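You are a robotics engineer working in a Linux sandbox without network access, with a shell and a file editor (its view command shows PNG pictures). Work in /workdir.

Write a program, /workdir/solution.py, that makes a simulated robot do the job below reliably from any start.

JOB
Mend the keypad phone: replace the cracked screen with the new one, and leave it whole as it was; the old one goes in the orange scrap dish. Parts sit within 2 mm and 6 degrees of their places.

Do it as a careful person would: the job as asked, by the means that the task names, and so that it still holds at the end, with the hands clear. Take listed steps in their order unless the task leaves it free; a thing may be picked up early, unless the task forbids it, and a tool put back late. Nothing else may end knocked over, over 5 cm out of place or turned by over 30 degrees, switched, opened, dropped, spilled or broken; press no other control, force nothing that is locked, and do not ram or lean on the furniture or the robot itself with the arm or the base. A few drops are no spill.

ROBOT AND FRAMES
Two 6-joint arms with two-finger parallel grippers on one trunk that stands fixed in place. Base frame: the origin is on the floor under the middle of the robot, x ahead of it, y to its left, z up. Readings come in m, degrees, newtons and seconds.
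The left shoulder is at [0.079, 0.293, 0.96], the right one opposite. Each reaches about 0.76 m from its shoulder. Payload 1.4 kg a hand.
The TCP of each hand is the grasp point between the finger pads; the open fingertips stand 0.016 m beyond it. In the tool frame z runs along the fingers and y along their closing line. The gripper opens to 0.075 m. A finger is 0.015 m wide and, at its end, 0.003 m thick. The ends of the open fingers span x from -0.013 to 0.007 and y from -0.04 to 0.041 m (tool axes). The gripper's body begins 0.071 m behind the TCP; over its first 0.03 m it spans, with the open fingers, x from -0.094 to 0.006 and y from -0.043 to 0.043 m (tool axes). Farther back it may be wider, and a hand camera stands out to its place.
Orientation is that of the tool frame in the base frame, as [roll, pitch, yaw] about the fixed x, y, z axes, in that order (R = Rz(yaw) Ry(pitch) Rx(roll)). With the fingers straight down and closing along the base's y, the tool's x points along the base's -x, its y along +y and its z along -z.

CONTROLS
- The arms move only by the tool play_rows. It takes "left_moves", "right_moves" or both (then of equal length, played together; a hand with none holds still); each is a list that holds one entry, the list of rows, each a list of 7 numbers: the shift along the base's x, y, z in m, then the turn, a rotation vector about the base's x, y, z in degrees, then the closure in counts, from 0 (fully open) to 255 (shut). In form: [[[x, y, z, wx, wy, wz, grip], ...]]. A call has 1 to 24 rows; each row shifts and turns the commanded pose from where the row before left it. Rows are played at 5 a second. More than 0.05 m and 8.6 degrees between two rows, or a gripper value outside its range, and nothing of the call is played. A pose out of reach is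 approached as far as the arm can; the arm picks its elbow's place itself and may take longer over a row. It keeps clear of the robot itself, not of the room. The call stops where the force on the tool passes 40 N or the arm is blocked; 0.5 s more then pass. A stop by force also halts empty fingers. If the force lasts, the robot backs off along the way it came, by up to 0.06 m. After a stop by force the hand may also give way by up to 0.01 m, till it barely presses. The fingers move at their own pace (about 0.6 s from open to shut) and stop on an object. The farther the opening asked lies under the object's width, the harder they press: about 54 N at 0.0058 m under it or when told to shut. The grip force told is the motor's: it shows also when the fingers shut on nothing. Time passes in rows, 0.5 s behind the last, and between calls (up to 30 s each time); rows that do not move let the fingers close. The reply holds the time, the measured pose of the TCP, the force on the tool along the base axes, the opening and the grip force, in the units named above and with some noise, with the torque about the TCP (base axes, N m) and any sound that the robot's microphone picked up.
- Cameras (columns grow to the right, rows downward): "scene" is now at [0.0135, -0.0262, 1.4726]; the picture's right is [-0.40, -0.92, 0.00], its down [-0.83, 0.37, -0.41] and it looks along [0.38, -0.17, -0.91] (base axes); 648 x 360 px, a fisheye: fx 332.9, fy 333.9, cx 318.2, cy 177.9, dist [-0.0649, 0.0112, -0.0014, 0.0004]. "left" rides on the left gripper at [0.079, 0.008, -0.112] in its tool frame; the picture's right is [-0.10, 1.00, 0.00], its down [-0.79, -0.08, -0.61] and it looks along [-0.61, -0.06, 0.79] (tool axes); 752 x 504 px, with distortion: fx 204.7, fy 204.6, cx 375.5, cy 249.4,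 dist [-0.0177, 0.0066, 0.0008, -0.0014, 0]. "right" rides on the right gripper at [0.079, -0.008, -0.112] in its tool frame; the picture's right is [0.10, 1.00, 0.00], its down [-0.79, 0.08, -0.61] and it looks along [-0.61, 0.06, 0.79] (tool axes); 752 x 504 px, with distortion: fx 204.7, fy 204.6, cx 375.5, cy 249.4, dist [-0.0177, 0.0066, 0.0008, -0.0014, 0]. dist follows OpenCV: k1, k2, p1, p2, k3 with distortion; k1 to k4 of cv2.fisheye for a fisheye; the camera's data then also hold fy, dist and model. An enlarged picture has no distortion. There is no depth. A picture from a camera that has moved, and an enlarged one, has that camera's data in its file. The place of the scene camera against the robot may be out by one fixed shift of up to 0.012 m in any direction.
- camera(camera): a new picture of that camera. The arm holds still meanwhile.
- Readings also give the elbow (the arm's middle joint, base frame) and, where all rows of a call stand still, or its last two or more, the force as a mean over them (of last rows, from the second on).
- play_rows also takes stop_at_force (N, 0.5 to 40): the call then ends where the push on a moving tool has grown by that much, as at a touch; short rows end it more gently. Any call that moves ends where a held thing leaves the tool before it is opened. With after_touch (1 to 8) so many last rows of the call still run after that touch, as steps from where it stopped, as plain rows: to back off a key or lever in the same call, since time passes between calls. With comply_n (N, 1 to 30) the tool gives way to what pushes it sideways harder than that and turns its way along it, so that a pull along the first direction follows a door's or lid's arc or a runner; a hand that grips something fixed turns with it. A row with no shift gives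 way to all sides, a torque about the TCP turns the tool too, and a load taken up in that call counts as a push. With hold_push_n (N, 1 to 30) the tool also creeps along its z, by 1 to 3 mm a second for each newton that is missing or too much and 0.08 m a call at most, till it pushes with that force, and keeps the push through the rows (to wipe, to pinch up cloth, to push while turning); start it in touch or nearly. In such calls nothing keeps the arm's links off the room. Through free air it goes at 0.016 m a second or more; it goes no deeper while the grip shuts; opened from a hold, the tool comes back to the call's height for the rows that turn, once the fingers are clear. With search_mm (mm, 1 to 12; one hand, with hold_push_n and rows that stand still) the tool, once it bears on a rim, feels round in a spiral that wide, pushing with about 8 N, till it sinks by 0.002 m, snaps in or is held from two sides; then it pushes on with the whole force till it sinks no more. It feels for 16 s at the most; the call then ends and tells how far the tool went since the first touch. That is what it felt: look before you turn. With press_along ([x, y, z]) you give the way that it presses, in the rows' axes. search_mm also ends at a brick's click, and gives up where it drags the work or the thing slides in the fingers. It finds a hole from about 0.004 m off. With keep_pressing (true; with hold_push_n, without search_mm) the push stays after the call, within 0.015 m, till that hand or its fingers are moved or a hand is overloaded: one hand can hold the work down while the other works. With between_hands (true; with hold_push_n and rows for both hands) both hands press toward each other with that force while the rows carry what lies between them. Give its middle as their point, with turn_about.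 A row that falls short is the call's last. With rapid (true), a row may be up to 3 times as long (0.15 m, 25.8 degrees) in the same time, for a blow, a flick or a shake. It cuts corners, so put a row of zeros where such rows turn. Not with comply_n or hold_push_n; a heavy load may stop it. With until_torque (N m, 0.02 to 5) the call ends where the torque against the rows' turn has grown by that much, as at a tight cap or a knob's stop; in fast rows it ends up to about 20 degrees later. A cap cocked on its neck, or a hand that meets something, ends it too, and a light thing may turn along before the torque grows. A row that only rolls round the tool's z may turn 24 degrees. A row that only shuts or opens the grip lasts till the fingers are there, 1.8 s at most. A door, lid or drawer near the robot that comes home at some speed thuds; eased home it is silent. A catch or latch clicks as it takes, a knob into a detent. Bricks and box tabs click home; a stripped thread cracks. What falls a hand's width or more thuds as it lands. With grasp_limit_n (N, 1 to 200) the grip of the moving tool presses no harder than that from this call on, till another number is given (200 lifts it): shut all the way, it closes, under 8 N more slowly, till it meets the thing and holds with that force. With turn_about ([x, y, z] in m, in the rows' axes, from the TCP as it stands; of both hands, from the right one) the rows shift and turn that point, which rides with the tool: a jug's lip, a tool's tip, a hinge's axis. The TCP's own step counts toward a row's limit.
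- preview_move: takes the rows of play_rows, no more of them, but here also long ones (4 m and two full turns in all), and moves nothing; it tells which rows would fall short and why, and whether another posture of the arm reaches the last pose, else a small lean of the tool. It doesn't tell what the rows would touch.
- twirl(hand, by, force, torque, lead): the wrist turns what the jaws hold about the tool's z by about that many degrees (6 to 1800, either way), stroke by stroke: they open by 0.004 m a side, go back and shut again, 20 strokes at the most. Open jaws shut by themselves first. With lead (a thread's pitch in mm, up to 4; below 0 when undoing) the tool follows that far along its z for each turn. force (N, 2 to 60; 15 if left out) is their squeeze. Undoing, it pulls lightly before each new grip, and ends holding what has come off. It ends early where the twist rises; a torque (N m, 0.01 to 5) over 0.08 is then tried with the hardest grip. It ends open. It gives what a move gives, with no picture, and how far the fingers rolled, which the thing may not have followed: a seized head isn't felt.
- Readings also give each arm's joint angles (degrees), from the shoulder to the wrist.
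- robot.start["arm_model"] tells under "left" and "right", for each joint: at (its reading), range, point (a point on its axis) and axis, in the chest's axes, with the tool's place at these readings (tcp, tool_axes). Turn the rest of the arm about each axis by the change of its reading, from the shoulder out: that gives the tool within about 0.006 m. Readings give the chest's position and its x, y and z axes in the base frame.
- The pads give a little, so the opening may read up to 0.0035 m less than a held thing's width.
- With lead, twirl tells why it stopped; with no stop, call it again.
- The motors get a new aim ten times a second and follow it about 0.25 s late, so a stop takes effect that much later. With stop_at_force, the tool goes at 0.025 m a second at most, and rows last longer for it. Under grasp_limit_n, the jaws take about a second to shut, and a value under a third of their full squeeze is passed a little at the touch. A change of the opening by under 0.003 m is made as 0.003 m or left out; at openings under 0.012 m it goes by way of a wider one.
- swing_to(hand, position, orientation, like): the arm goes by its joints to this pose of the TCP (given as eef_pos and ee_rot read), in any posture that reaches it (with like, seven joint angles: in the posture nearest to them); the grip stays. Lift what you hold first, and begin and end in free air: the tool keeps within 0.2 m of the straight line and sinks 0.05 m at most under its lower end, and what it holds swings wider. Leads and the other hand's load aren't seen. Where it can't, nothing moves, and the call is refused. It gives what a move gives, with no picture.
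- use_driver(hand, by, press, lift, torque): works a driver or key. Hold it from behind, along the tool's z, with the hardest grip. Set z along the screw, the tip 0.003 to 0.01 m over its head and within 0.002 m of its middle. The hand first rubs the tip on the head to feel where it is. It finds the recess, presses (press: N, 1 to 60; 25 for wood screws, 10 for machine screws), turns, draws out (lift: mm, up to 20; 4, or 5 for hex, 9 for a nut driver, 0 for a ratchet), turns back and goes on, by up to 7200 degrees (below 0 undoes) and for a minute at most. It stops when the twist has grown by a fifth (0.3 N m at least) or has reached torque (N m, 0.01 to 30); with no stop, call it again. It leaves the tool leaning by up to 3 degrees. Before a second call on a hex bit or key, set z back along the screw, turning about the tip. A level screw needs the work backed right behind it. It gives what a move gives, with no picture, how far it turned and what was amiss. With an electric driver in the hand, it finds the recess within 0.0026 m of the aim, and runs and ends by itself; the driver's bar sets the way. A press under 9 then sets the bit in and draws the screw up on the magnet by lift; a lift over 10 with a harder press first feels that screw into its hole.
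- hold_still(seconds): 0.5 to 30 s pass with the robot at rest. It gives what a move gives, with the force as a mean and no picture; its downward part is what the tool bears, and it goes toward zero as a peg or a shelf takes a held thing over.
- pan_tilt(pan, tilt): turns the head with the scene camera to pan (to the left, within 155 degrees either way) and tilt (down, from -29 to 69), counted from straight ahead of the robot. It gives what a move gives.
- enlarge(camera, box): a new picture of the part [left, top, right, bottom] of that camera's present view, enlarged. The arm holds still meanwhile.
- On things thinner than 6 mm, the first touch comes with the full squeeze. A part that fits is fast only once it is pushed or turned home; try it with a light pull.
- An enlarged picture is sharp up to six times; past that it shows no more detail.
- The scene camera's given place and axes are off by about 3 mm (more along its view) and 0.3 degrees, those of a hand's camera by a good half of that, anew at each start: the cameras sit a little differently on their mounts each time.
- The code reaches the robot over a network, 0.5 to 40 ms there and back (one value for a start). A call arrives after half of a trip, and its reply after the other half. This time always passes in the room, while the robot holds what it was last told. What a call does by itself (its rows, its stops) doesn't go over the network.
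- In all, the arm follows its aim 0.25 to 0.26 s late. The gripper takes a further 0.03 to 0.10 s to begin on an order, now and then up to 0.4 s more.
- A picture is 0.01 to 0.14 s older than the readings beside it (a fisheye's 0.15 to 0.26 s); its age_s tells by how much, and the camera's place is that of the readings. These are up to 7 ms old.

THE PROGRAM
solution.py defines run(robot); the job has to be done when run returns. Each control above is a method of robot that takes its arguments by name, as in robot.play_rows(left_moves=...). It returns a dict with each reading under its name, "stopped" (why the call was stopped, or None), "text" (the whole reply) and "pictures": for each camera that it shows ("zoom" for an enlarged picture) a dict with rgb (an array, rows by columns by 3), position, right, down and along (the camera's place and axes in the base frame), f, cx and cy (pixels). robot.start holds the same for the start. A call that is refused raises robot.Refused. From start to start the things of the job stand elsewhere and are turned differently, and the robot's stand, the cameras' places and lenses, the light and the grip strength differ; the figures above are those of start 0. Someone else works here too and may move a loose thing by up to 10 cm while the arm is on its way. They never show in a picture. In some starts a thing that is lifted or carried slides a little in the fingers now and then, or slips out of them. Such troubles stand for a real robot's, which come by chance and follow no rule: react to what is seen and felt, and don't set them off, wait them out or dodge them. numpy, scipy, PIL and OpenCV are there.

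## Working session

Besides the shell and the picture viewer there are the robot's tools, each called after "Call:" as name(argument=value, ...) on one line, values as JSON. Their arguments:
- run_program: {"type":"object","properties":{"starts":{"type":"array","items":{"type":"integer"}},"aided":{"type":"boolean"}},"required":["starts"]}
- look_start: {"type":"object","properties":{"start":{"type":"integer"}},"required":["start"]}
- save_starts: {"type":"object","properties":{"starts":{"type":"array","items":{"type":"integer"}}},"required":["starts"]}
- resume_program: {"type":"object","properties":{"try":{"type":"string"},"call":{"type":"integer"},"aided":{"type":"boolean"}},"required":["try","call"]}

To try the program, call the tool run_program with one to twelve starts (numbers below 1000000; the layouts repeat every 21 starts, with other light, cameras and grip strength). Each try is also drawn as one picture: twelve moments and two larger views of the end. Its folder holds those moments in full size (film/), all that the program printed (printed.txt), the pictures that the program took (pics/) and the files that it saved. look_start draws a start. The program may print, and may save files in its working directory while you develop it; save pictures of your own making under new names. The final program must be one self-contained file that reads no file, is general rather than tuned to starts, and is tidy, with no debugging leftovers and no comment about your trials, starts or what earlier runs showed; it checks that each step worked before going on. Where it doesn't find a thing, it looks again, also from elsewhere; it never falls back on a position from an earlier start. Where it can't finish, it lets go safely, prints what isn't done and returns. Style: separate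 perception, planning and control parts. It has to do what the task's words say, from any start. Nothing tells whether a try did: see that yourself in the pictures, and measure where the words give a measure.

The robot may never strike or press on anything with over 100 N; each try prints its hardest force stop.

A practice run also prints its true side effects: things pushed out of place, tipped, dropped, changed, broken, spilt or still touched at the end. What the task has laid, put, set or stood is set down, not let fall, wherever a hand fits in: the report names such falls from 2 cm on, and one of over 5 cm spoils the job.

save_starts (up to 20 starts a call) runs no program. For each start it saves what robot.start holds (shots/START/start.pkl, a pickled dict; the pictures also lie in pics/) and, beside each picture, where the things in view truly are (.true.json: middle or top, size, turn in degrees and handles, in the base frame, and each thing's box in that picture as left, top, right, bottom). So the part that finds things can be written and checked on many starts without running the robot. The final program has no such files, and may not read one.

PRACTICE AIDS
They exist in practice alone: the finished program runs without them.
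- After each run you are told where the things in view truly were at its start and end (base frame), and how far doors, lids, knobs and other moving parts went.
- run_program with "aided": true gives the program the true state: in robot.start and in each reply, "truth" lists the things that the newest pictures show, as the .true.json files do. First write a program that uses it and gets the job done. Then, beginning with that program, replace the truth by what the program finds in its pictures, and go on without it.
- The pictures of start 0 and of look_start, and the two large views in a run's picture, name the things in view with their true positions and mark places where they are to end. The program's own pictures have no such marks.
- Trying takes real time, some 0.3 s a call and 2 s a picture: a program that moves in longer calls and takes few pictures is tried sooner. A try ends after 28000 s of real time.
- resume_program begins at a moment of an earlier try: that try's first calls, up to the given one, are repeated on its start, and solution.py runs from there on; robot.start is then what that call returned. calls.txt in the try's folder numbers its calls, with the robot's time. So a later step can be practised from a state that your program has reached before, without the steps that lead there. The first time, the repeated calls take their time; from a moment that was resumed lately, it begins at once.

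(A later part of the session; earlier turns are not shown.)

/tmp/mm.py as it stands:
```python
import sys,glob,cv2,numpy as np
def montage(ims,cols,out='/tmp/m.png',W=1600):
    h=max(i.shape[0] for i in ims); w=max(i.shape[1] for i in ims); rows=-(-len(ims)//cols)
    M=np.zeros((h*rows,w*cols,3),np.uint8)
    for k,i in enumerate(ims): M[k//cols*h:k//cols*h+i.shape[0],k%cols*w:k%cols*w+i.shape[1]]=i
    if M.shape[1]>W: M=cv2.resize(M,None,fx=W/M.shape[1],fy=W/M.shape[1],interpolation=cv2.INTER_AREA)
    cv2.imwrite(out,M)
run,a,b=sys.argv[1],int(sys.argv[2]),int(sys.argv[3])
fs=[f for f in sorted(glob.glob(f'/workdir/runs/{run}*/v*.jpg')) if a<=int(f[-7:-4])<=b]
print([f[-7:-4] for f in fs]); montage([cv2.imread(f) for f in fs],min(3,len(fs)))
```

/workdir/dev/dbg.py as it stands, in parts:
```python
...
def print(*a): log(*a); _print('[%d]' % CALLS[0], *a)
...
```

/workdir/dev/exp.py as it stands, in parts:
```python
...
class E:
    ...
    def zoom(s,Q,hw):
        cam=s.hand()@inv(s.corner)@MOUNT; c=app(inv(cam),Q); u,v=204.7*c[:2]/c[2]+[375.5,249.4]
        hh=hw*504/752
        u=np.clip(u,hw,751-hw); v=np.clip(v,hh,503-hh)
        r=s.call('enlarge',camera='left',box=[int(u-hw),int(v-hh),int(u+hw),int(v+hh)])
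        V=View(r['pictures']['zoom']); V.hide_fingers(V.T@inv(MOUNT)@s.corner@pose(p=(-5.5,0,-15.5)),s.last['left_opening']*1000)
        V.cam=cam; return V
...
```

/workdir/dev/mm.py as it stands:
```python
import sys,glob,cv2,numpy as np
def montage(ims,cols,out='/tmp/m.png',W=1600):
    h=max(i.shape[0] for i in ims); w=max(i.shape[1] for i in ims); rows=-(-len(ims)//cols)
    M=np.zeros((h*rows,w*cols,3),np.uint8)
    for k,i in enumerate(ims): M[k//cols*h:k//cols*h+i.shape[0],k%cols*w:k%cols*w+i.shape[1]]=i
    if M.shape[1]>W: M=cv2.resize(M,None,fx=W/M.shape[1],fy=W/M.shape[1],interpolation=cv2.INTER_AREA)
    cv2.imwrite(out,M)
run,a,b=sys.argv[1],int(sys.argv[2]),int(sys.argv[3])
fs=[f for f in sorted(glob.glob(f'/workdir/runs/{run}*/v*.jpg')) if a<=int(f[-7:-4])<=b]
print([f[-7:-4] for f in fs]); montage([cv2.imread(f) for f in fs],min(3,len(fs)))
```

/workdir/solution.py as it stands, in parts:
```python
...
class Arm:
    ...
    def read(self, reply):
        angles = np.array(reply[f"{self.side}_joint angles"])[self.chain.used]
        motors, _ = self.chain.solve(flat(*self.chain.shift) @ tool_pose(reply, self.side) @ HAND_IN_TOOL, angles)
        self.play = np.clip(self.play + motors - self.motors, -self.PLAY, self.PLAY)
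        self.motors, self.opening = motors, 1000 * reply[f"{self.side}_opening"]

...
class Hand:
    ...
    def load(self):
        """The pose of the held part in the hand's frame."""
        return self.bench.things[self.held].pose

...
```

Call:
run_program(starts=[155,156,157,158,159,160,161,162,163,164,165,166])

```text
start 155: the program ran to its end; ended at 344 s after 241 calls; force stops 0; side effects: none; picture: runs/079_start155/film.png
truly, at the start (base frame, m): new screen middle [0.439, 0.196, 0.766], turned -100.0 degrees; keypad middle [0.388, 0.1, 0.786], turned -90.0 degrees; front cover middle [0.415, 0.1, 0.784], turned -90.0 degrees; cracked screen middle [0.442, 0.1, 0.783], turned -90.0 degrees; orange scrap dish top [0.34, -0.001, 0.754], turned -105.0 degrees; scrap dish middle [0.34, -0.001, 0.76], turned -105.0 degrees; screen rest middle [0.387, 0.239, 0.757], turned -100.0 degrees; kitchen scale tare button middle [0.534, 0.165, 0.769], slid to -0.0 (shut 0.0, open 0.002); kitchen scale middle [0.62, 0.22, 0.759], turned -90.0 degrees
truly, at the end (base frame, m): new screen middle [0.442, 0.1, 0.783], turned -90.0 degrees; keypad middle [0.388, 0.1, 0.786], turned -90.0 degrees; screen frame middle [0.415, 0.1, 0.783], turned -90.0 degrees; front cover middle [0.415, 0.1, 0.784], turned -90.0 degrees; cracked screen middle [0.34, -0.002, 0.756], turned -120.0 degrees; orange scrap dish top [0.34, -0.001, 0.754], turned -105.0 degrees; screen rest middle [0.387, 0.239, 0.757], turned -100.0 degrees; scrap dish middle [0.34, -0.001, 0.76], turned -105.0 degrees; kitchen scale tare button middle [0.534, 0.165, 0.769], slid to -0.0 (shut 0.0, open 0.002)
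truly, parts that move: kitchen scale tare button slides from 0 (shut) to 2 (open) mm: -0 at the start, -0 to -0 on the way, -0 at the end; tweezer leg turns from 0 (shut) to 3 (open) degrees: -0 at the start, -0 to -0 on the way, -0 at the end
The phone is mended.

start 156: the program ran to its end; ended at 381 s after 245 calls; force stops 0; side effects: none; picture: runs/079_start156/film.png
truly, at the start (base frame, m): new screen middle [0.553, 0.159, 0.766], turned -92.0 degrees; keypad middle [0.488, 0.05, 0.786], turned -90.0 degrees; front cover middle [0.515, 0.05, 0.784], turned -90.0 degrees; cracked screen middle [0.542, 0.05, 0.783], turned -90.0 degrees; orange scrap dish top [0.559, -0.085, 0.754], turned -87.0 degrees; screen rest middle [0.496, 0.194, 0.757], turned -92.0 degrees; scrap dish middle [0.559, -0.085, 0.76], turned -87.0 degrees; kitchen scale tare button middle [0.634, 0.115, 0.769], slid to -0.0 (shut 0.0, open 0.002)
truly, at the end (base frame, m): new screen middle [0.542, 0.05, 0.783], turned -90.0 degrees; keypad middle [0.488, 0.05, 0.786], turned -90.0 degrees; screen frame middle [0.515, 0.05, 0.783], turned -90.0 degrees; front cover middle [0.515, 0.05, 0.784], turned -90.0 degrees; cracked screen middle [0.557, -0.086, 0.756], turned -71.0 degrees; orange scrap dish top [0.56, -0.085, 0.754], turned -87.0 degrees; screen rest middle [0.496, 0.194, 0.757], turned -92.0 degrees
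truly, parts that move: kitchen scale tare button slides from 0 (shut) to 2 (open) mm: -0 at the start, -0 to -0 on the way, -0 at the end; tweezer leg turns from 0 (shut) to 3 (open) degrees: -0 at the start, -0 to -0 on the way, -0 at the end
The phone is mended.

start 157: the program ran to its end; ended at 351 s after 226 calls; force stops 0; side effects: none; picture: runs/079_start157/film.png
truly, at the start (base frame, m): new screen middle [0.481, 0.078, 0.766], turned -99.0 degrees; keypad middle [0.438, 0.0, 0.786], turned -90.0 degrees; front cover middle [0.465, 0.0, 0.784], turned -90.0 degrees; cracked screen middle [0.492, 0.0, 0.783], turned -90.0 degrees; orange scrap dish top [0.502, -0.107, 0.754], turned -118.0 degrees; screen rest middle [0.429, 0.12, 0.757], turned -99.0 degrees; kitchen scale tare button middle [0.584, 0.065, 0.769], slid to -0.0 (shut 0.0, open 0.002); scrap dish middle [0.502, -0.107, 0.76], turned -118.0 degrees; kitchen scale middle [0.67, 0.12, 0.759], turned -90.0 degrees
truly, at the end (base frame, m): new screen middle [0.492, 0.0, 0.783], turned -90.0 degrees; keypad middle [0.438, 0.0, 0.786], turned -90.0 degrees; screen frame middle [0.465, 0.0, 0.783], turned -90.0 degrees; front cover middle [0.465, 0.0, 0.784], turned -90.0 degrees; cracked screen middle [0.502, -0.108, 0.756], turned -43.0 degrees; orange scrap dish top [0.502, -0.107, 0.754], turned -118.0 degrees; screen rest middle [0.429, 0.12, 0.757], turned -99.0 degrees; scrap dish middle [0.502, -0.107, 0.76], turned -118.0 degrees
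truly, parts that move: kitchen scale tare button slides from 0 (shut) to 2 (open) mm: -0 at the start, -0 to -0 on the way, -0 at the end; tweezer leg turns from 0 (shut) to 3 (open) degrees: -0 at the start, -0 to -0 on the way, -0 at the end
The phone is mended.

start 158: the program ran to its end; ended at 378 s after 248 calls; force stops 0; side effects: none; picture: runs/079_start158/film.png
truly, at the start (base frame, m): new screen middle [0.537, 0.162, 0.766], turned -79.0 degrees; keypad middle [0.488, 0.05, 0.786], turned -90.0 degrees; front cover middle [0.515, 0.05, 0.784], turned -90.0 degrees; cracked screen middle [0.542, 0.05, 0.783], turned -90.0 degrees; orange scrap dish top [0.494, -0.161, 0.754], turned -83.0 degrees; screen rest middle [0.474, 0.183, 0.757], turned -79.0 degrees; scrap dish middle [0.494, -0.161, 0.76], turned -83.0 degrees; kitchen scale tare button middle [0.634, 0.115, 0.769], slid to -0.0 (shut 0.0, open 0.002)
truly, at the end (base frame, m): new screen middle [0.542, 0.05, 0.783], turned -90.0 degrees; keypad middle [0.488, 0.05, 0.786], turned -90.0 degrees; screen frame middle [0.515, 0.05, 0.783], turned -90.0 degrees; front cover middle [0.515, 0.05, 0.784], turned -90.0 degrees; cracked screen middle [0.494, -0.161, 0.756], turned -68.0 degrees; orange scrap dish top [0.494, -0.161, 0.754], turned -83.0 degrees; scrap dish middle [0.494, -0.161, 0.76], turned -83.0 degrees; screen rest middle [0.474, 0.183, 0.757], turned -79.0 degrees
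truly, parts that move: kitchen scale tare button slides from 0 (shut) to 2 (open) mm: -0 at the start, -0 to -0 on the way, -0 at the end
Trouble: the cracked screen is not where it was expected.
The phone is mended.

start 159: the program ran to its end; ended at 313 s after 209 calls; force stops 0; side effects: none; picture: runs/079_start159/film.png
truly, at the start (base frame, m): new screen middle [0.427, 0.209, 0.766], turned -99.0 degrees; keypad middle [0.388, 0.1, 0.786], turned -90.0 degrees; screen frame middle [0.415, 0.1, 0.783], turned -90.0 degrees; front cover middle [0.415, 0.1, 0.784], turned -90.0 degrees; cracked screen middle [0.442, 0.1, 0.783], turned -90.0 degrees; orange scrap dish top [0.34, -0.03, 0.754], turned -91.0 degrees; scrap dish middle [0.34, -0.03, 0.76], turned -91.0 degrees; screen rest middle [0.375, 0.252, 0.757], turned -99.0 degrees; kitchen scale tare button middle [0.534, 0.165, 0.769], slid to -0.0 (shut 0.0, open 0.002); kitchen scale middle [0.62, 0.22, 0.759], turned -90.0 degrees
truly, at the end (base frame, m): new screen middle [0.442, 0.1, 0.783], turned -90.0 degrees; keypad middle [0.388, 0.1, 0.786], turned -90.0 degrees; screen frame middle [0.415, 0.1, 0.783], turned -90.0 degrees; front cover middle [0.415, 0.1, 0.784], turned -90.0 degrees; cracked screen middle [0.338, -0.028, 0.756], turned -106.0 degrees; orange scrap dish top [0.34, -0.03, 0.754], turned -91.0 degrees; screen rest middle [0.375, 0.252, 0.757], turned -99.0 degrees; scrap dish middle [0.34, -0.03, 0.76], turned -91.0 degrees; kitchen scale tare button middle [0.534, 0.165, 0.769], slid to -0.0 (shut 0.0, open 0.002)
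truly, parts that move: kitchen scale tare button slides from 0 (shut) to 2 (open) mm: -0 at the start, -0 to -0 on the way, -0 at the end; tweezer leg turns from 0 (shut) to 3 (open) degrees: -0 at the start, -0 to -0 on the way, -0 at the end
The phone is mended.

start 160: the program ran to its end; ended at 289 s after 190 calls; force stops 0; side effects: none; picture: runs/079_start160/film.png
truly, at the start (base frame, m): new screen middle [0.535, 0.181, 0.766], turned -91.0 degrees; keypad middle [0.488, 0.1, 0.786], turned -90.0 degrees; front cover middle [0.515, 0.1, 0.784], turned -90.0 degrees; cracked screen middle [0.542, 0.1, 0.783], turned -90.0 degrees; orange scrap dish top [0.517, -0.034, 0.754], turned -76.0 degrees; screen rest middle [0.477, 0.216, 0.757], turned -91.0 degrees; scrap dish middle [0.517, -0.034, 0.76], turned -76.0 degrees; kitchen scale tare button middle [0.634, 0.165, 0.769], slid to -0.0 (shut 0.0, open 0.002); kitchen scale middle [0.72, 0.22, 0.759], turned -90.0 degrees
truly, at the end (base frame, m): new screen middle [0.542, 0.1, 0.783], turned -90.0 degrees; keypad middle [0.488, 0.1, 0.786], turned -90.0 degrees; screen frame middle [0.515, 0.1, 0.783], turned -90.0 degrees; front cover middle [0.515, 0.1, 0.784], turned -90.0 degrees; cracked screen middle [0.518, -0.035, 0.756], turned -151.0 degrees; orange scrap dish top [0.518, -0.034, 0.754], turned -76.0 degrees; screen rest middle [0.477, 0.216, 0.757], turned -91.0 degrees
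truly, parts that move: kitchen scale tare button slides from 0 (shut) to 2 (open) mm: -0 at the start, -0 to -0 on the way, -0 at the end; tweezer leg turns from 0 (shut) to 3 (open) degrees: -0 at the start, -0 to -0 on the way, -0 at the end
The phone is mended.

start 161: the program ran to its end; ended at 368 s after 246 calls; force stops 0; side effects: none; picture: runs/079_start161/film.png
truly, at the start (base frame, m): new screen middle [0.507, 0.153, 0.766], turned -88.0 degrees; keypad middle [0.438, 0.05, 0.786], turned -90.0 degrees; front cover middle [0.465, 0.05, 0.784], turned -90.0 degrees; cracked screen middle [0.492, 0.05, 0.783], turned -90.0 degrees; orange scrap dish top [0.402, -0.087, 0.754], turned -97.0 degrees; scrap dish middle [0.402, -0.087, 0.76], turned -97.0 degrees; screen rest middle [0.448, 0.185, 0.757], turned -88.0 degrees; kitchen scale tare button middle [0.584, 0.115, 0.769], slid to -0.0 (shut 0.0, open 0.002); kitchen scale middle [0.67, 0.17, 0.759], turned -90.0 degrees
truly, at the end (base frame, m): new screen middle [0.492, 0.05, 0.783], turned -90.0 degrees; keypad middle [0.438, 0.05, 0.786], turned -90.0 degrees; screen frame middle [0.465, 0.05, 0.783], turned -90.0 degrees; front cover middle [0.465, 0.05, 0.784], turned -90.0 degrees; cracked screen middle [0.399, -0.086, 0.756], turned 68.0 degrees; orange scrap dish top [0.402, -0.088, 0.754], turned -97.0 degrees; screen rest middle [0.448, 0.185, 0.757], turned -88.0 degrees; scrap dish middle [0.402, -0.088, 0.76], turned -97.0 degrees
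truly, parts that move: kitchen scale tare button slides from 0 (shut) to 2 (open) mm: -0 at the start, -0 to -0 on the way, -0 at the end; tweezer leg turns from 0 (shut) to 3 (open) degrees: -0 at the start, -0 to -0 on the way, -0 at the end
Trouble: stopped in row 11 (left hand): the held thing left the tool; the commanded pose is now the measured one.
The phone is mended.

start 162: the program ran to its end; ended at 365 s after 232 calls; force stops 0; side effects: none; picture: runs/079_start162/film.png
truly, at the start (base frame, m): new screen middle [0.493, 0.119, 0.766], turned -95.0 degrees; keypad middle [0.438, 0.0, 0.786], turned -90.0 degrees; front cover middle [0.465, 0.0, 0.784], turned -90.0 degrees; cracked screen middle [0.492, 0.0, 0.783], turned -90.0 degrees; orange scrap dish top [0.458, -0.178, 0.754], turned -81.0 degrees; screen rest middle [0.438, 0.158, 0.757], turned -95.0 degrees; scrap dish middle [0.458, -0.178, 0.76], turned -81.0 degrees; kitchen scale tare button middle [0.584, 0.065, 0.769], slid to -0.0 (shut 0.0, open 0.002); kitchen scale middle [0.67, 0.12, 0.759], turned -90.0 degrees
truly, at the end (base frame, m): new screen middle [0.492, 0.0, 0.783], turned -90.0 degrees; keypad middle [0.438, 0.0, 0.786], turned -90.0 degrees; screen frame middle [0.465, 0.0, 0.783], turned -90.0 degrees; front cover middle [0.465, 0.0, 0.784], turned -90.0 degrees; cracked screen middle [0.459, -0.178, 0.756], turned -66.0 degrees; orange scrap dish top [0.458, -0.177, 0.754], turned -81.0 degrees; scrap dish middle [0.458, -0.177, 0.76], turned -81.0 degrees; screen rest middle [0.438, 0.158, 0.757], turned -95.0 degrees
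truly, parts that move: kitchen scale tare button slides from 0 (shut) to 2 (open) mm: -0 at the start, -0 to -0 on the way, -0 at the end; tweezer leg turns from 0 (shut) to 3 (open) degrees: -0 at the start, -0 to -0 on the way, -0 at the end
The phone is mended.

start 163: the program ran to its end; ended at 342 s after 225 calls; force stops 0; side effects: none; picture: runs/079_start163/film.png
truly, at the start (base frame, m): new screen middle [0.544, 0.16, 0.766], turned -95.0 degrees; keypad middle [0.488, 0.05, 0.786], turned -90.0 degrees; front cover middle [0.515, 0.05, 0.784], turned -90.0 degrees; cracked screen middle [0.542, 0.05, 0.783], turned -90.0 degrees; orange scrap dish top [0.46, -0.089, 0.754], turned -55.0 degrees; scrap dish middle [0.46, -0.089, 0.76], turned -55.0 degrees; screen rest middle [0.489, 0.199, 0.757], turned -95.0 degrees; kitchen scale tare button middle [0.634, 0.115, 0.769], slid to -0.0 (shut 0.0, open 0.002)
truly, at the end (base frame, m): new screen middle [0.542, 0.05, 0.783], turned -90.0 degrees; keypad middle [0.489, 0.05, 0.786], turned -90.0 degrees; screen frame middle [0.515, 0.05, 0.783], turned -90.0 degrees; front cover middle [0.515, 0.05, 0.784], turned -90.0 degrees; cracked screen middle [0.46, -0.089, 0.756], turned -131.0 degrees; orange scrap dish top [0.46, -0.089, 0.754], turned -55.0 degrees; screen rest middle [0.489, 0.199, 0.757], turned -95.0 degrees; scrap dish middle [0.46, -0.089, 0.76], turned -55.0 degrees
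truly, parts that move: kitchen scale tare button slides from 0 (shut) to 2 (open) mm: -0 at the start, -0 to -0 on the way, -0 at the end
The phone is mended.

start 164: the program ran to its end; ended at 360 s after 235 calls; force stops 0; side effects: none; picture: runs/079_start164/film.png
truly, at the start (base frame, m): new screen middle [0.488, 0.124, 0.766], turned -84.0 degrees; keypad middle [0.438, 0.0, 0.786], turned -90.0 degrees; front cover middle [0.465, 0.0, 0.784], turned -90.0 degrees; cracked screen middle [0.492, 0.0, 0.783], turned -90.0 degrees; orange scrap dish top [0.449, -0.219, 0.754], turned -72.0 degrees; scrap dish middle [0.449, -0.219, 0.76], turned -72.0 degrees; screen rest middle [0.427, 0.152, 0.757], turned -84.0 degrees; kitchen scale tare button middle [0.584, 0.065, 0.769], slid to -0.0 (shut 0.0, open 0.002)
truly, at the end (base frame, m): new screen middle [0.492, 0.0, 0.783], turned -90.0 degrees; keypad middle [0.438, 0.0, 0.786], turned -90.0 degrees; screen frame middle [0.465, 0.0, 0.783], turned -90.0 degrees; front cover middle [0.465, 0.0, 0.784], turned -90.0 degrees; cracked screen middle [0.448, -0.22, 0.756], turned -72.0 degrees; orange scrap dish top [0.448, -0.218, 0.754], turned -72.0 degrees; scrap dish middle [0.448, -0.218, 0.76], turned -72.0 degrees; screen rest middle [0.427, 0.152, 0.757], turned -84.0 degrees
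truly, parts that move: kitchen scale tare button slides from 0 (shut) to 2 (open) mm: -0 at the start, -0 to -0 on the way, -0 at the end
The phone is mended.

start 165: the program ran to its end; ended at 365 s after 241 calls; force stops 0; side effects: none; picture: runs/079_start165/film.png
truly, at the start (base frame, m): new screen middle [0.55, 0.228, 0.766], turned -83.0 degrees; keypad middle [0.488, 0.1, 0.786], turned -90.0 degrees; front cover middle [0.515, 0.1, 0.784], turned -90.0 degrees; cracked screen middle [0.542, 0.1, 0.783], turned -90.0 degrees; orange scrap dish top [0.56, -0.055, 0.754], turned -85.0 degrees; screen rest middle [0.488, 0.254, 0.757], turned -83.0 degrees; kitchen scale tare button middle [0.634, 0.165, 0.769], slid to -0.0 (shut 0.0, open 0.002); scrap dish middle [0.56, -0.055, 0.76], turned -85.0 degrees; kitchen scale middle [0.72, 0.22, 0.759], turned -90.0 degrees
truly, at the end (base frame, m): new screen middle [0.542, 0.1, 0.783], turned -90.0 degrees; keypad middle [0.488, 0.1, 0.786], turned -90.0 degrees; screen frame middle [0.515, 0.1, 0.783], turned -90.0 degrees; front cover middle [0.515, 0.1, 0.784], turned -90.0 degrees; cracked screen middle [0.559, -0.057, 0.756], turned -69.0 degrees; orange scrap dish top [0.56, -0.055, 0.754], turned -85.0 degrees; screen rest middle [0.488, 0.254, 0.757], turned -83.0 degrees
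truly, parts that move: kitchen scale tare button slides from 0 (shut) to 2 (open) mm: -0 at the start, -0 to -0 on the way, -0 at the end; tweezer leg turns from 0 (shut) to 3 (open) degrees: -0 at the start, -0 to -0 on the way, -0 at the end
The phone is mended.

start 166: the program ran to its end; ended at 453 s after 295 calls; force stops 0; side effects: none; picture: runs/079_start166/film.png
truly, at the start (base frame, m): new screen middle [0.435, 0.05, 0.766], turned -93.0 degrees; keypad middle [0.388, -0.05, 0.786], turned -90.0 degrees; screen frame middle [0.415, -0.05, 0.783], turned -90.0 degrees; front cover middle [0.415, -0.05, 0.784], turned -90.0 degrees; cracked screen middle [0.442, -0.05, 0.783], turned -90.0 degrees; orange scrap dish top [0.435, -0.234, 0.754], turned -71.0 degrees; screen rest middle [0.379, 0.087, 0.757], turned -93.0 degrees; scrap dish middle [0.435, -0.234, 0.76], turned -71.0 degrees; kitchen scale tare button middle [0.534, 0.015, 0.769], slid to -0.0 (shut 0.0, open 0.002); kitchen scale middle [0.62, 0.07, 0.759], turned -90.0 degrees
truly, at the end (base frame, m): new screen middle [0.442, -0.05, 0.783], turned -90.0 degrees; keypad middle [0.388, -0.05, 0.786], turned -90.0 degrees; screen frame middle [0.415, -0.05, 0.783], turned -90.0 degrees; front cover middle [0.415, -0.05, 0.784], turned -90.0 degrees; cracked screen middle [0.434, -0.235, 0.756], turned -86.0 degrees; orange scrap dish top [0.435, -0.234, 0.754], turned -71.0 degrees; scrap dish middle [0.435, -0.234, 0.76], turned -71.0 degrees; screen rest middle [0.379, 0.087, 0.757], turned -93.0 degrees
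truly, parts that move: kitchen scale tare button slides from 0 (shut) to 2 (open) mm: -0 at the start, -0 to -0 on the way, -0 at the end; tweezer leg turns from 0 (shut) to 3 (open) degrees: -0 at the start, -0 to -0 on the way, -0 at the end
Trouble: the cover is not where it was expected.
The phone is mended.
```

Call:
run_program(starts=[167,168,169,170,171,172,173,174,175,176,177,178])

```text
start 167: the program ran to its end; ended at 343 s after 230 calls; force stops 0; side effects: none; picture: runs/080_start167/film.png
truly, at the start (base frame, m): new screen middle [0.442, 0.085, 0.766], turned -96.0 degrees; keypad middle [0.388, 0.0, 0.786], turned -90.0 degrees; front cover middle [0.415, 0.0, 0.784], turned -90.0 degrees; cracked screen middle [0.442, 0.0, 0.783], turned -90.0 degrees; orange scrap dish top [0.431, -0.174, 0.754], turned -99.0 degrees; screen rest middle [0.387, 0.124, 0.757], turned -96.0 degrees; scrap dish middle [0.431, -0.174, 0.76], turned -99.0 degrees; kitchen scale tare button middle [0.534, 0.065, 0.769], slid to -0.0 (shut 0.0, open 0.002); kitchen scale middle [0.62, 0.12, 0.759], turned -90.0 degrees; precision screwdriver middle [0.641, -0.317, 0.758], turned -57.0 degrees
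truly, at the end (base frame, m): new screen middle [0.442, 0.0, 0.783], turned -90.0 degrees; keypad middle [0.388, 0.0, 0.786], turned -90.0 degrees; screen frame middle [0.415, 0.0, 0.783], turned -90.0 degrees; front cover middle [0.415, 0.0, 0.784], turned -90.0 degrees; cracked screen middle [0.43, -0.173, 0.756], turned -84.0 degrees; orange scrap dish top [0.431, -0.173, 0.754], turned -99.0 degrees; scrap dish middle [0.431, -0.173, 0.76], turned -99.0 degrees; screen rest middle [0.387, 0.124, 0.757], turned -96.0 degrees
truly, parts that move: kitchen scale tare button slides from 0 (shut) to 2 (open) mm: -0 at the start, -0 to -0 on the way, -0 at the end; tweezer leg turns from 0 (shut) to 3 (open) degrees: -0 at the start, -0 to -0 on the way, -0 at the end
The phone is mended.

start 168: the program ran to its end; ended at 377 s after 248 calls; force stops 0; side effects: none; picture: runs/080_start168/film.png
truly, at the start (base frame, m): new screen middle [0.539, 0.177, 0.766], turned -92.0 degrees; keypad middle [0.488, 0.1, 0.786], turned -90.0 degrees; front cover middle [0.515, 0.1, 0.784], turned -90.0 degrees; cracked screen middle [0.542, 0.1, 0.783], turned -90.0 degrees; orange scrap dish top [0.515, -0.026, 0.754], turned -92.0 degrees; screen rest middle [0.483, 0.213, 0.757], turned -92.0 degrees; scrap dish middle [0.515, -0.026, 0.76], turned -92.0 degrees; kitchen scale tare button middle [0.634, 0.165, 0.769], slid to -0.0 (shut 0.0, open 0.002)
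truly, at the end (base frame, m): new screen middle [0.542, 0.1, 0.783], turned -89.0 degrees; keypad middle [0.488, 0.1, 0.786], turned -90.0 degrees; screen frame middle [0.515, 0.1, 0.783], turned -90.0 degrees; front cover middle [0.515, 0.1, 0.784], turned -90.0 degrees; cracked screen middle [0.514, -0.025, 0.756], turned -108.0 degrees; orange scrap dish top [0.515, -0.026, 0.754], turned -92.0 degrees; screen rest middle [0.483, 0.213, 0.757], turned -92.0 degrees
truly, parts that move: kitchen scale tare button slides from 0 (shut) to 2 (open) mm: -0 at the start, -0 to -0 on the way, -0 at the end; tweezer leg turns from 0 (shut) to 3 (open) degrees: -0 at the start, -0 to -0 on the way, -0 at the end
Trouble: the cover is not where it was expected.
The phone is mended.

start 169: the program ran to its end; ended at 322 s after 223 calls; force stops 0; side effects: none; picture: runs/080_start169/film.png
truly, at the start (base frame, m): new screen middle [0.445, 0.225, 0.766], turned -76.0 degrees; keypad middle [0.388, 0.1, 0.786], turned -90.0 degrees; screen frame middle [0.415, 0.1, 0.783], turned -90.0 degrees; front cover middle [0.415, 0.1, 0.784], turned -90.0 degrees; cracked screen middle [0.442, 0.1, 0.783], turned -90.0 degrees; orange scrap dish top [0.376, 0.002, 0.754], turned -88.0 degrees; screen rest middle [0.38, 0.244, 0.757], turned -76.0 degrees; scrap dish middle [0.376, 0.002, 0.76], turned -88.0 degrees; kitchen scale tare button middle [0.534, 0.165, 0.769], slid to -0.0 (shut 0.0, open 0.002); kitchen scale middle [0.62, 0.22, 0.759], turned -90.0 degrees
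truly, at the end (base frame, m): new screen middle [0.442, 0.1, 0.783], turned -90.0 degrees; keypad middle [0.388, 0.1, 0.786], turned -90.0 degrees; screen frame middle [0.415, 0.1, 0.783], turned -90.0 degrees; front cover middle [0.415, 0.1, 0.784], turned -90.0 degrees; cracked screen middle [0.376, 0.003, 0.756], turned -103.0 degrees; orange scrap dish top [0.376, 0.002, 0.754], turned -88.0 degrees; screen rest middle [0.38, 0.244, 0.757], turned -76.0 degrees; kitchen scale tare button middle [0.534, 0.165, 0.769], slid to -0.0 (shut 0.0, open 0.002); scrap dish middle [0.376, 0.002, 0.76], turned -88.0 degrees
truly, parts that move: kitchen scale tare button slides from 0 (shut) to 2 (open) mm: -0 at the start, -0 to -0 on the way, -0 at the end; tweezer leg turns from 0 (shut) to 3 (open) degrees: -0 at the start, -0 to -0 on the way, -0 at the end
Trouble: stopped in row 6 (left hand): the held thing left the tool; the commanded pose is now the measured one.
The phone is mended.

start 170: the program ran to its end; ended at 313 s after 214 calls; force stops 0; side effects: none; picture: runs/080_start170/film.png
truly, at the start (base frame, m): new screen middle [0.446, 0.132, 0.766], turned -86.0 degrees; keypad middle [0.388, 0.0, 0.786], turned -90.0 degrees; front cover middle [0.415, 0.0, 0.784], turned -90.0 degrees; cracked screen middle [0.442, 0.0, 0.783], turned -90.0 degrees; orange scrap dish top [0.334, -0.184, 0.754], turned -124.0 degrees; scrap dish middle [0.334, -0.184, 0.76], turned -124.0 degrees; screen rest middle [0.386, 0.162, 0.757], turned -86.0 degrees; kitchen scale tare button middle [0.534, 0.065, 0.769], slid to -0.0 (shut 0.0, open 0.002); kitchen scale middle [0.62, 0.12, 0.759], turned -90.0 degrees; precision screwdriver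 middle [0.641, -0.317, 0.758], turned -57.0 degrees
truly, at the end (base frame, m): new screen middle [0.442, 0.0, 0.783], turned -90.0 degrees; keypad middle [0.388, 0.0, 0.786], turned -90.0 degrees; screen frame middle [0.415, 0.0, 0.783], turned -90.0 degrees; front cover middle [0.415, 0.0, 0.784], turned -90.0 degrees; cracked screen middle [0.334, -0.183, 0.756], turned -140.0 degrees; orange scrap dish top [0.334, -0.185, 0.754], turned -124.0 degrees; scrap dish middle [0.334, -0.185, 0.76], turned -124.0 degrees; screen rest middle [0.386, 0.162, 0.757], turned -86.0 degrees
truly, parts that move: kitchen scale tare button slides from 0 (shut) to 2 (open) mm: -0 at the start, -0 to -0 on the way, -0 at the end; tweezer leg turns from 0 (shut) to 3 (open) degrees: -0 at the start, -0 to -0 on the way, -0 at the end
The phone is mended.

start 171: the program ran to its end; ended at 301 s after 200 calls; force stops 0; side effects: none; picture: runs/080_start171/film.png
truly, at the start (base frame, m): new screen middle [0.504, 0.27, 0.766], turned -89.0 degrees; keypad middle [0.438, 0.15, 0.786], turned -90.0 degrees; front cover middle [0.465, 0.15, 0.784], turned -90.0 degrees; cracked screen middle [0.492, 0.15, 0.783], turned -90.0 degrees; orange scrap dish top [0.458, 0.046, 0.754], turned -86.0 degrees; screen rest middle [0.445, 0.303, 0.757], turned -89.0 degrees; scrap dish middle [0.458, 0.046, 0.76], turned -86.0 degrees; kitchen scale tare button middle [0.584, 0.215, 0.769], slid to -0.0 (shut 0.0, open 0.002); kitchen scale middle [0.67, 0.27, 0.759], turned -90.0 degrees
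truly, at the end (base frame, m): new screen middle [0.492, 0.15, 0.783], turned -90.0 degrees; keypad middle [0.438, 0.15, 0.786], turned -90.0 degrees; screen frame middle [0.465, 0.15, 0.783], turned -90.0 degrees; front cover middle [0.465, 0.15, 0.784], turned -90.0 degrees; cracked screen middle [0.458, 0.045, 0.756], turned -101.0 degrees; orange scrap dish top [0.458, 0.046, 0.754], turned -86.0 degrees; screen rest middle [0.445, 0.303, 0.757], turned -89.0 degrees; kitchen scale tare button middle [0.584, 0.215, 0.769], slid to -0.0 (shut 0.0, open 0.002)
truly, parts that move: kitchen scale tare button slides from 0 (shut) to 2 (open) mm: -0 at the start, -0 to -0 on the way, -0 at the end; tweezer leg turns from 0 (shut) to 3 (open) degrees: -0 at the start, -0 to -0 on the way, -0 at the end
The phone is mended.

start 172: the program ran to its end; ended at 313 s after 208 calls; force stops 0; side effects: none; picture: runs/080_start172/film.png
truly, at the start (base frame, m): new screen middle [0.55, 0.28, 0.766], turned -89.0 degrees; keypad middle [0.488, 0.15, 0.786], turned -90.0 degrees; front cover middle [0.515, 0.15, 0.784], turned -90.0 degrees; cracked screen middle [0.542, 0.15, 0.783], turned -90.0 degrees; orange scrap dish top [0.544, 0.027, 0.754], turned -61.0 degrees; screen rest middle [0.491, 0.313, 0.757], turned -89.0 degrees; scrap dish middle [0.544, 0.027, 0.76], turned -61.0 degrees; kitchen scale tare button middle [0.634, 0.215, 0.769], slid to -0.0 (shut 0.0, open 0.002)
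truly, at the end (base frame, m): new screen middle [0.542, 0.15, 0.783], turned -90.0 degrees; keypad middle [0.488, 0.15, 0.786], turned -90.0 degrees; screen frame middle [0.515, 0.15, 0.783], turned -90.0 degrees; front cover middle [0.515, 0.15, 0.784], turned -90.0 degrees; cracked screen middle [0.544, 0.026, 0.756], turned -136.0 degrees; orange scrap dish top [0.544, 0.027, 0.754], turned -61.0 degrees; screen rest middle [0.491, 0.313, 0.757], turned -89.0 degrees
truly, parts that move: kitchen scale tare button slides from 0 (shut) to 2 (open) mm: -0 at the start, -0 to -0 on the way, -0 at the end
The phone is mended.

start 173: the program ran to its end; ended at 338 s after 218 calls; force stops 0; side effects: none; picture: runs/080_start173/film.png
truly, at the start (base frame, m): new screen middle [0.521, 0.183, 0.766], turned -91.0 degrees; keypad middle [0.488, 0.05, 0.786], turned -90.0 degrees; front cover middle [0.515, 0.05, 0.784], turned -90.0 degrees; cracked screen middle [0.542, 0.05, 0.783], turned -90.0 degrees; orange scrap dish top [0.466, -0.103, 0.754], turned -69.0 degrees; screen rest middle [0.464, 0.218, 0.757], turned -91.0 degrees; scrap dish middle [0.466, -0.103, 0.76], turned -69.0 degrees; kitchen scale tare button middle [0.634, 0.115, 0.769], slid to -0.0 (shut 0.0, open 0.002)
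truly, at the end (base frame, m): new screen middle [0.542, 0.05, 0.783], turned -90.0 degrees; keypad middle [0.488, 0.05, 0.786], turned -90.0 degrees; screen frame middle [0.515, 0.05, 0.783], turned -90.0 degrees; front cover middle [0.515, 0.05, 0.784], turned -90.0 degrees; cracked screen middle [0.468, -0.105, 0.756], turned -143.0 degrees; orange scrap dish top [0.467, -0.103, 0.754], turned -69.0 degrees; screen rest middle [0.464, 0.218, 0.757], turned -91.0 degrees; scrap dish middle [0.467, -0.103, 0.76], turned -69.0 degrees
truly, parts that move: kitchen scale tare button slides from 0 (shut) to 2 (open) mm: -0 at the start, -0 to -0 on the way, -0 at the end; tweezer leg turns from 0 (shut) to 3 (open) degrees: -0 at the start, -0 to -0 on the way, -0 at the end
The phone is mended.

start 174: the program ran to its end; ended at 296 s after 202 calls; force stops 0; side effects: none; picture: runs/080_start174/film.png
truly, at the start (base frame, m): new screen middle [0.524, 0.233, 0.766], turned -95.0 degrees; keypad middle [0.488, 0.15, 0.786], turned -90.0 degrees; front cover middle [0.515, 0.15, 0.784], turned -90.0 degrees; cracked screen middle [0.542, 0.15, 0.783], turned -90.0 degrees; orange scrap dish top [0.496, -0.05, 0.754], turned -54.0 degrees; screen rest middle [0.469, 0.272, 0.757], turned -95.0 degrees; scrap dish middle [0.496, -0.05, 0.76], turned -54.0 degrees; kitchen scale tare button middle [0.634, 0.215, 0.769], slid to -0.0 (shut 0.0, open 0.002); kitchen scale middle [0.72, 0.27, 0.759], turned -90.0 degrees
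truly, at the end (base frame, m): new screen middle [0.542, 0.15, 0.783], turned -90.0 degrees; keypad middle [0.488, 0.15, 0.786], turned -90.0 degrees; screen frame middle [0.515, 0.15, 0.783], turned -90.0 degrees; front cover middle [0.515, 0.15, 0.784], turned -90.0 degrees; cracked screen middle [0.497, -0.051, 0.756], turned -129.0 degrees; orange scrap dish top [0.496, -0.051, 0.754], turned -54.0 degrees; screen rest middle [0.469, 0.272, 0.757], turned -95.0 degrees; scrap dish middle [0.496, -0.051, 0.76], turned -54.0 degrees
truly, parts that move: kitchen scale tare button slides from 0 (shut) to 2 (open) mm: -0 at the start, -0 to -0 on the way, -0 at the end; tweezer leg turns from 0 (shut) to 3 (open) degrees: -0 at the start, -0 to -0 on the way, -0 at the end
The phone is mended.

start 175: the program ran to its end; ended at 358 s after 241 calls; force stops 0; side effects: none; picture: runs/080_start175/film.png
truly, at the start (base frame, m): new screen middle [0.576, 0.24, 0.766], turned -103.0 degrees; keypad middle [0.538, 0.15, 0.786], turned -90.0 degrees; front cover middle [0.565, 0.15, 0.784], turned -90.0 degrees; cracked screen middle [0.592, 0.15, 0.783], turned -90.0 degrees; orange scrap dish top [0.467, 0.035, 0.754], turned -87.0 degrees; scrap dish middle [0.467, 0.035, 0.76], turned -87.0 degrees; screen rest middle [0.527, 0.286, 0.757], turned -103.0 degrees; kitchen scale tare button middle [0.684, 0.215, 0.769], slid to -0.0 (shut 0.0, open 0.002)
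truly, at the end (base frame, m): new screen middle [0.592, 0.15, 0.783], turned -90.0 degrees; keypad middle [0.538, 0.15, 0.786], turned -90.0 degrees; screen frame middle [0.565, 0.15, 0.783], turned -90.0 degrees; front cover middle [0.565, 0.15, 0.784], turned -90.0 degrees; cracked screen middle [0.466, 0.038, 0.756], turned -103.0 degrees; orange scrap dish top [0.467, 0.035, 0.754], turned -87.0 degrees; screen rest middle [0.527, 0.286, 0.757], turned -103.0 degrees
truly, parts that move: kitchen scale tare button slides from 0 (shut) to 2 (open) mm: -0 at the start, -0 to -0 on the way, -0 at the end; tweezer leg turns from 0 (shut) to 3 (open) degrees: -0 at the start, -0 to -0 on the way, -0 at the end
The phone is mended.

start 176: the program ran to its end; ended at 304 s after 207 calls; force stops 0; side effects: none; picture: runs/080_start176/film.png
truly, at the start (base frame, m): new screen middle [0.439, 0.196, 0.766], turned -100.0 degrees; keypad middle [0.388, 0.1, 0.786], turned -90.0 degrees; front cover middle [0.415, 0.1, 0.784], turned -90.0 degrees; cracked screen middle [0.442, 0.1, 0.783], turned -90.0 degrees; orange scrap dish top [0.34, -0.001, 0.754], turned -105.0 degrees; scrap dish middle [0.34, -0.001, 0.76], turned -105.0 degrees; screen rest middle [0.387, 0.239, 0.757], turned -100.0 degrees; kitchen scale tare button middle [0.534, 0.165, 0.769], slid to -0.0 (shut 0.0, open 0.002); kitchen scale middle [0.62, 0.22, 0.759], turned -90.0 degrees
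truly, at the end (base frame, m): new screen middle [0.442, 0.1, 0.783], turned -90.0 degrees; keypad middle [0.388, 0.1, 0.786], turned -90.0 degrees; screen frame middle [0.415, 0.1, 0.783], turned -90.0 degrees; front cover middle [0.415, 0.1, 0.784], turned -90.0 degrees; cracked screen middle [0.34, -0.002, 0.756], turned -120.0 degrees; orange scrap dish top [0.34, -0.001, 0.754], turned -105.0 degrees; screen rest middle [0.387, 0.239, 0.757], turned -100.0 degrees; kitchen scale tare button middle [0.534, 0.165, 0.769], slid to -0.0 (shut 0.0, open 0.002); scrap dish middle [0.34, -0.001, 0.76], turned -105.0 degrees
truly, parts that move: kitchen scale tare button slides from 0 (shut) to 2 (open) mm: -0 at the start, -0 to -0 on the way, -0 at the end; tweezer leg turns from 0 (shut) to 3 (open) degrees: -0 at the start, -0 to -0 on the way, -0 at the end
The phone is mended.

start 177: the program ran to its end; ended at 386 s after 252 calls; force stops 0; side effects: none; picture: runs/080_start177/film.png
truly, at the start (base frame, m): new screen middle [0.553, 0.159, 0.766], turned -92.0 degrees; keypad middle [0.488, 0.05, 0.786], turned -90.0 degrees; front cover middle [0.515, 0.05, 0.784], turned -90.0 degrees; cracked screen middle [0.542, 0.05, 0.783], turned -90.0 degrees; orange scrap dish top [0.56, -0.084, 0.754], turned -87.0 degrees; screen rest middle [0.496, 0.195, 0.757], turned -92.0 degrees; scrap dish middle [0.56, -0.084, 0.76], turned -87.0 degrees; kitchen scale tare button middle [0.634, 0.115, 0.769], slid to -0.0 (shut 0.0, open 0.002)
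truly, at the end (base frame, m): new screen middle [0.542, 0.05, 0.783], turned -90.0 degrees; keypad middle [0.488, 0.05, 0.786], turned -90.0 degrees; screen frame middle [0.515, 0.05, 0.783], turned -90.0 degrees; front cover middle [0.515, 0.05, 0.784], turned -90.0 degrees; cracked screen middle [0.559, -0.085, 0.756], turned -71.0 degrees; orange scrap dish top [0.56, -0.084, 0.754], turned -87.0 degrees; screen rest middle [0.496, 0.195, 0.757], turned -92.0 degrees
truly, parts that move: kitchen scale tare button slides from 0 (shut) to 2 (open) mm: -0 at the start, -0 to -0 on the way, -0 at the end; tweezer leg turns from 0 (shut) to 3 (open) degrees: -0 at the start, -0 to -0 on the way, -0 at the end
The phone is mended.

start 178: the program ran to its end; ended at 373 s after 247 calls; force stops 0; side effects: none; picture: runs/080_start178/film.png
truly, at the start (base frame, m): new screen middle [0.481, 0.078, 0.766], turned -99.0 degrees; keypad middle [0.438, 0.0, 0.786], turned -90.0 degrees; front cover middle [0.465, 0.0, 0.784], turned -90.0 degrees; cracked screen middle [0.492, 0.0, 0.783], turned -90.0 degrees; orange scrap dish top [0.502, -0.107, 0.754], turned -118.0 degrees; screen rest middle [0.429, 0.12, 0.757], turned -99.0 degrees; kitchen scale tare button middle [0.584, 0.065, 0.769], slid to -0.0 (shut 0.0, open 0.002); scrap dish middle [0.502, -0.107, 0.76], turned -118.0 degrees; kitchen scale middle [0.67, 0.12, 0.759], turned -90.0 degrees
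truly, at the end (base frame, m): new screen middle [0.492, 0.0, 0.783], turned -90.0 degrees; keypad middle [0.438, 0.0, 0.786], turned -90.0 degrees; screen frame middle [0.465, 0.0, 0.783], turned -90.0 degrees; front cover middle [0.465, 0.0, 0.784], turned -90.0 degrees; cracked screen middle [0.501, -0.108, 0.756], turned -43.0 degrees; orange scrap dish top [0.502, -0.107, 0.754], turned -118.0 degrees; screen rest middle [0.429, 0.12, 0.757], turned -99.0 degrees; scrap dish middle [0.502, -0.107, 0.76], turned -118.0 degrees
truly, parts that move: kitchen scale tare button slides from 0 (shut) to 2 (open) mm: -0 at the start, -0 to -0 on the way, -0 at the end; tweezer leg turns from 0 (shut) to 3 (open) degrees: -0 at the start, -0 to -0 on the way, -0 at the end
The phone is mended.
```

View /workdir/runs/079_start161/film.png

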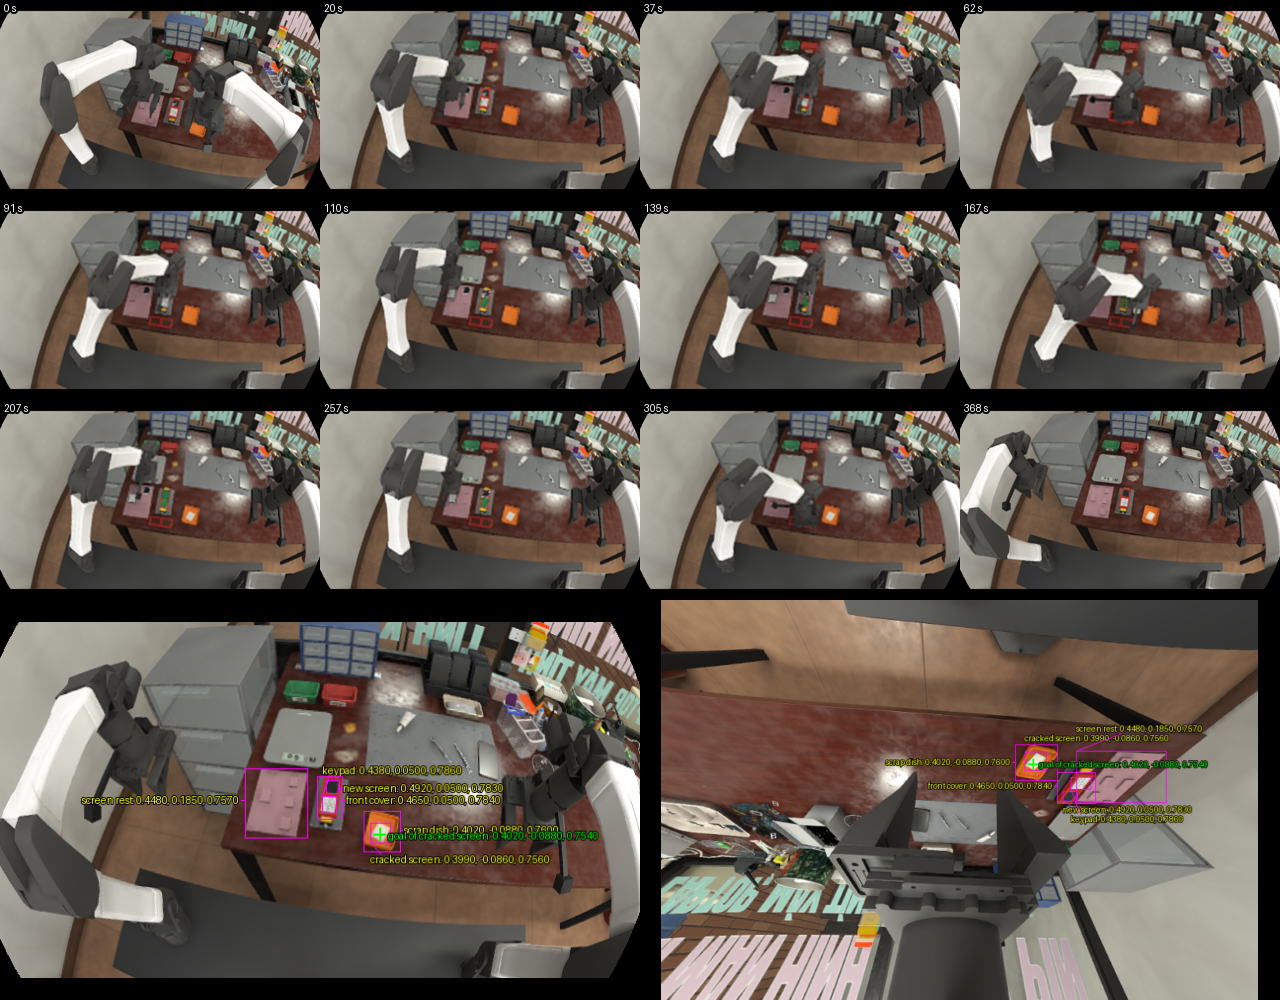

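```bash
cd /workdir; cmp solution.py runs/080_start178/solution.py && cmp solution.py dev/final_v5.py && echo same; grep -n "#" solution.py | grep -v "# ====" | cut -c1-150; for r in 080_start169 079_start158 079_start166 080_start168; do echo $r; ls runs/$r/pics/*zoom.png | wc -l; done; cat > /tmp/v.py <<'E'
import cv2,numpy as np,glob,json
exec(open('/workdir/dev/mm.py').read().split('run,a,b')[0])
ims=[]
for r in ('080_start169','079_start158','079_start166','080_start168'):
    fs=sorted(glob.glob(f'/workdir/runs/{r}/pics/*zoom.png'),key=lambda f:int(f.split('/')[-1].split('_')[0]))
    F=[json.load(open(f[:-4]+'.json'))['f'] for f in fs]
    k=[i for i in range(8,len(fs)) if F[i]<330]
    print(r,[(i,fs[i].split('/')[-1][:3],round(F[i])) for i in k])
    i=k[0] if k else int(np.argmin(F[8:]))+8
    for j in (i-2,i-1,i,i+2):
        im=cv2.resize(cv2.imread(fs[j]),(400,268)); cv2.putText(im,r[-3:]+' '+fs[j].split('/')[-1][:3],(5,20),0,0.6,(0,255,0),2); ims.append(im)
montage(ims,4)
E
python3 /tmp/v.py
```

```text
same
18:# Geometry
90:# Shapes of the things: the origin is the middle of the underside, x points to the screen's end
93:# The way the Lab colour changes from the outside of an edge to its inside.
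97:GREY = np.array([0.5, -2, -0.8])    # a faint change, so it counts double
214:    seat: np.ndarray    # its place in the vise's frame
215:    heel: float         # where along it the fingertips' heels go
216:    bite: tuple         # the least and the most that they may stay above its underside
218:    entry: float        # the height over its seat from which it may touch the phone
219:    snaps: bool         # whether it has to be pressed home
220:    draw: tuple = (0, 0)    # the force that holds it against its guides meanwhile
229:SCREEN_CORNER = flat(-22, -17)      # near, right and below
230:FRAME_REST, SCREEN_REST = flat(30, 31, 13), flat(58, -34, 14)     # the mat's blocks
235:# Perception: fitting shapes to pictures
247:    slack: tuple = LOOSE    # how far the pose may be off, along and about its own axes
249:    match: float = 0.0      # the share of its visible edges that the last picture confirmed
250:    turn: int = 0           # by how much the shape and the pose are turned against the thing's own frame
445:# Perception: what lies where on the bench
448:SEEN, FOUND = 0.6, 0.64         # the match that a thing needs at its known place, and in a search
449:GREY_LIMIT = 24                 # the strength of colour up to which a thing counts as grey
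450:REST_HEIGHTS = (0, 7, 14, 31)   # the table, the vise's plate, the mat's blocks, the phone
811:# Planning: grips, heights and places
814:STEEPEST = 30       # the most that the fingers may lean toward the robot
815:CLEARANCE = 16      # over the phone's top, for all that is carried
817:EASY_REACH = 525    # on the table, from the shoulder
818:STAND_FRONT = 215   # a hand's camera that comes nearer than this may meet the robot's stand
819:MEETING = twist((490, -50, 975, -84, -13, -3))  # where a screen passes from the left hand to the right one
820:MEETING_GRIP = twist((-5, 0, -1, 0, -27, 0))    # the right hand's grip on it, with the tips just past its back
932:# Control: one soft arm
935:# The hand's frame: x ahead, z up along the fingers, the origin midway between the fingertips' heels.
1020:    DOUBT = np.array([2, 2, 2, 2, 2, 2, 6, 6, 6]) ** 2     # of the joints' offsets and the base's shift
1021:    HELD_UP = 22    # friction and weight alone do not keep the hand this far from its goal
1100:        if miss < 4 + 0.15 * length:    # or else it may have touched something
1175:# Control: what a hand can do
1204:    # ---- getting about
1248:    # ---- taking a part
1307:    # ---- passing a screen from hand to hand
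1337:    # ---- putting it down
1388:    # ---- putting it into the phone
1420:            if min(x, y) < -4 or y > 1.6:    # it lies on a wall, or a fingertip is caught in the pocket
1459:# The job
080_start169
66
079_start158
72
079_start166
82
080_start168
71
080_start169 [(33, '148', 326)]
079_start158 []
079_start166 [(58, '243', 211), (59, '245', 313)]
080_start168 [(51, '220', 248)]
```

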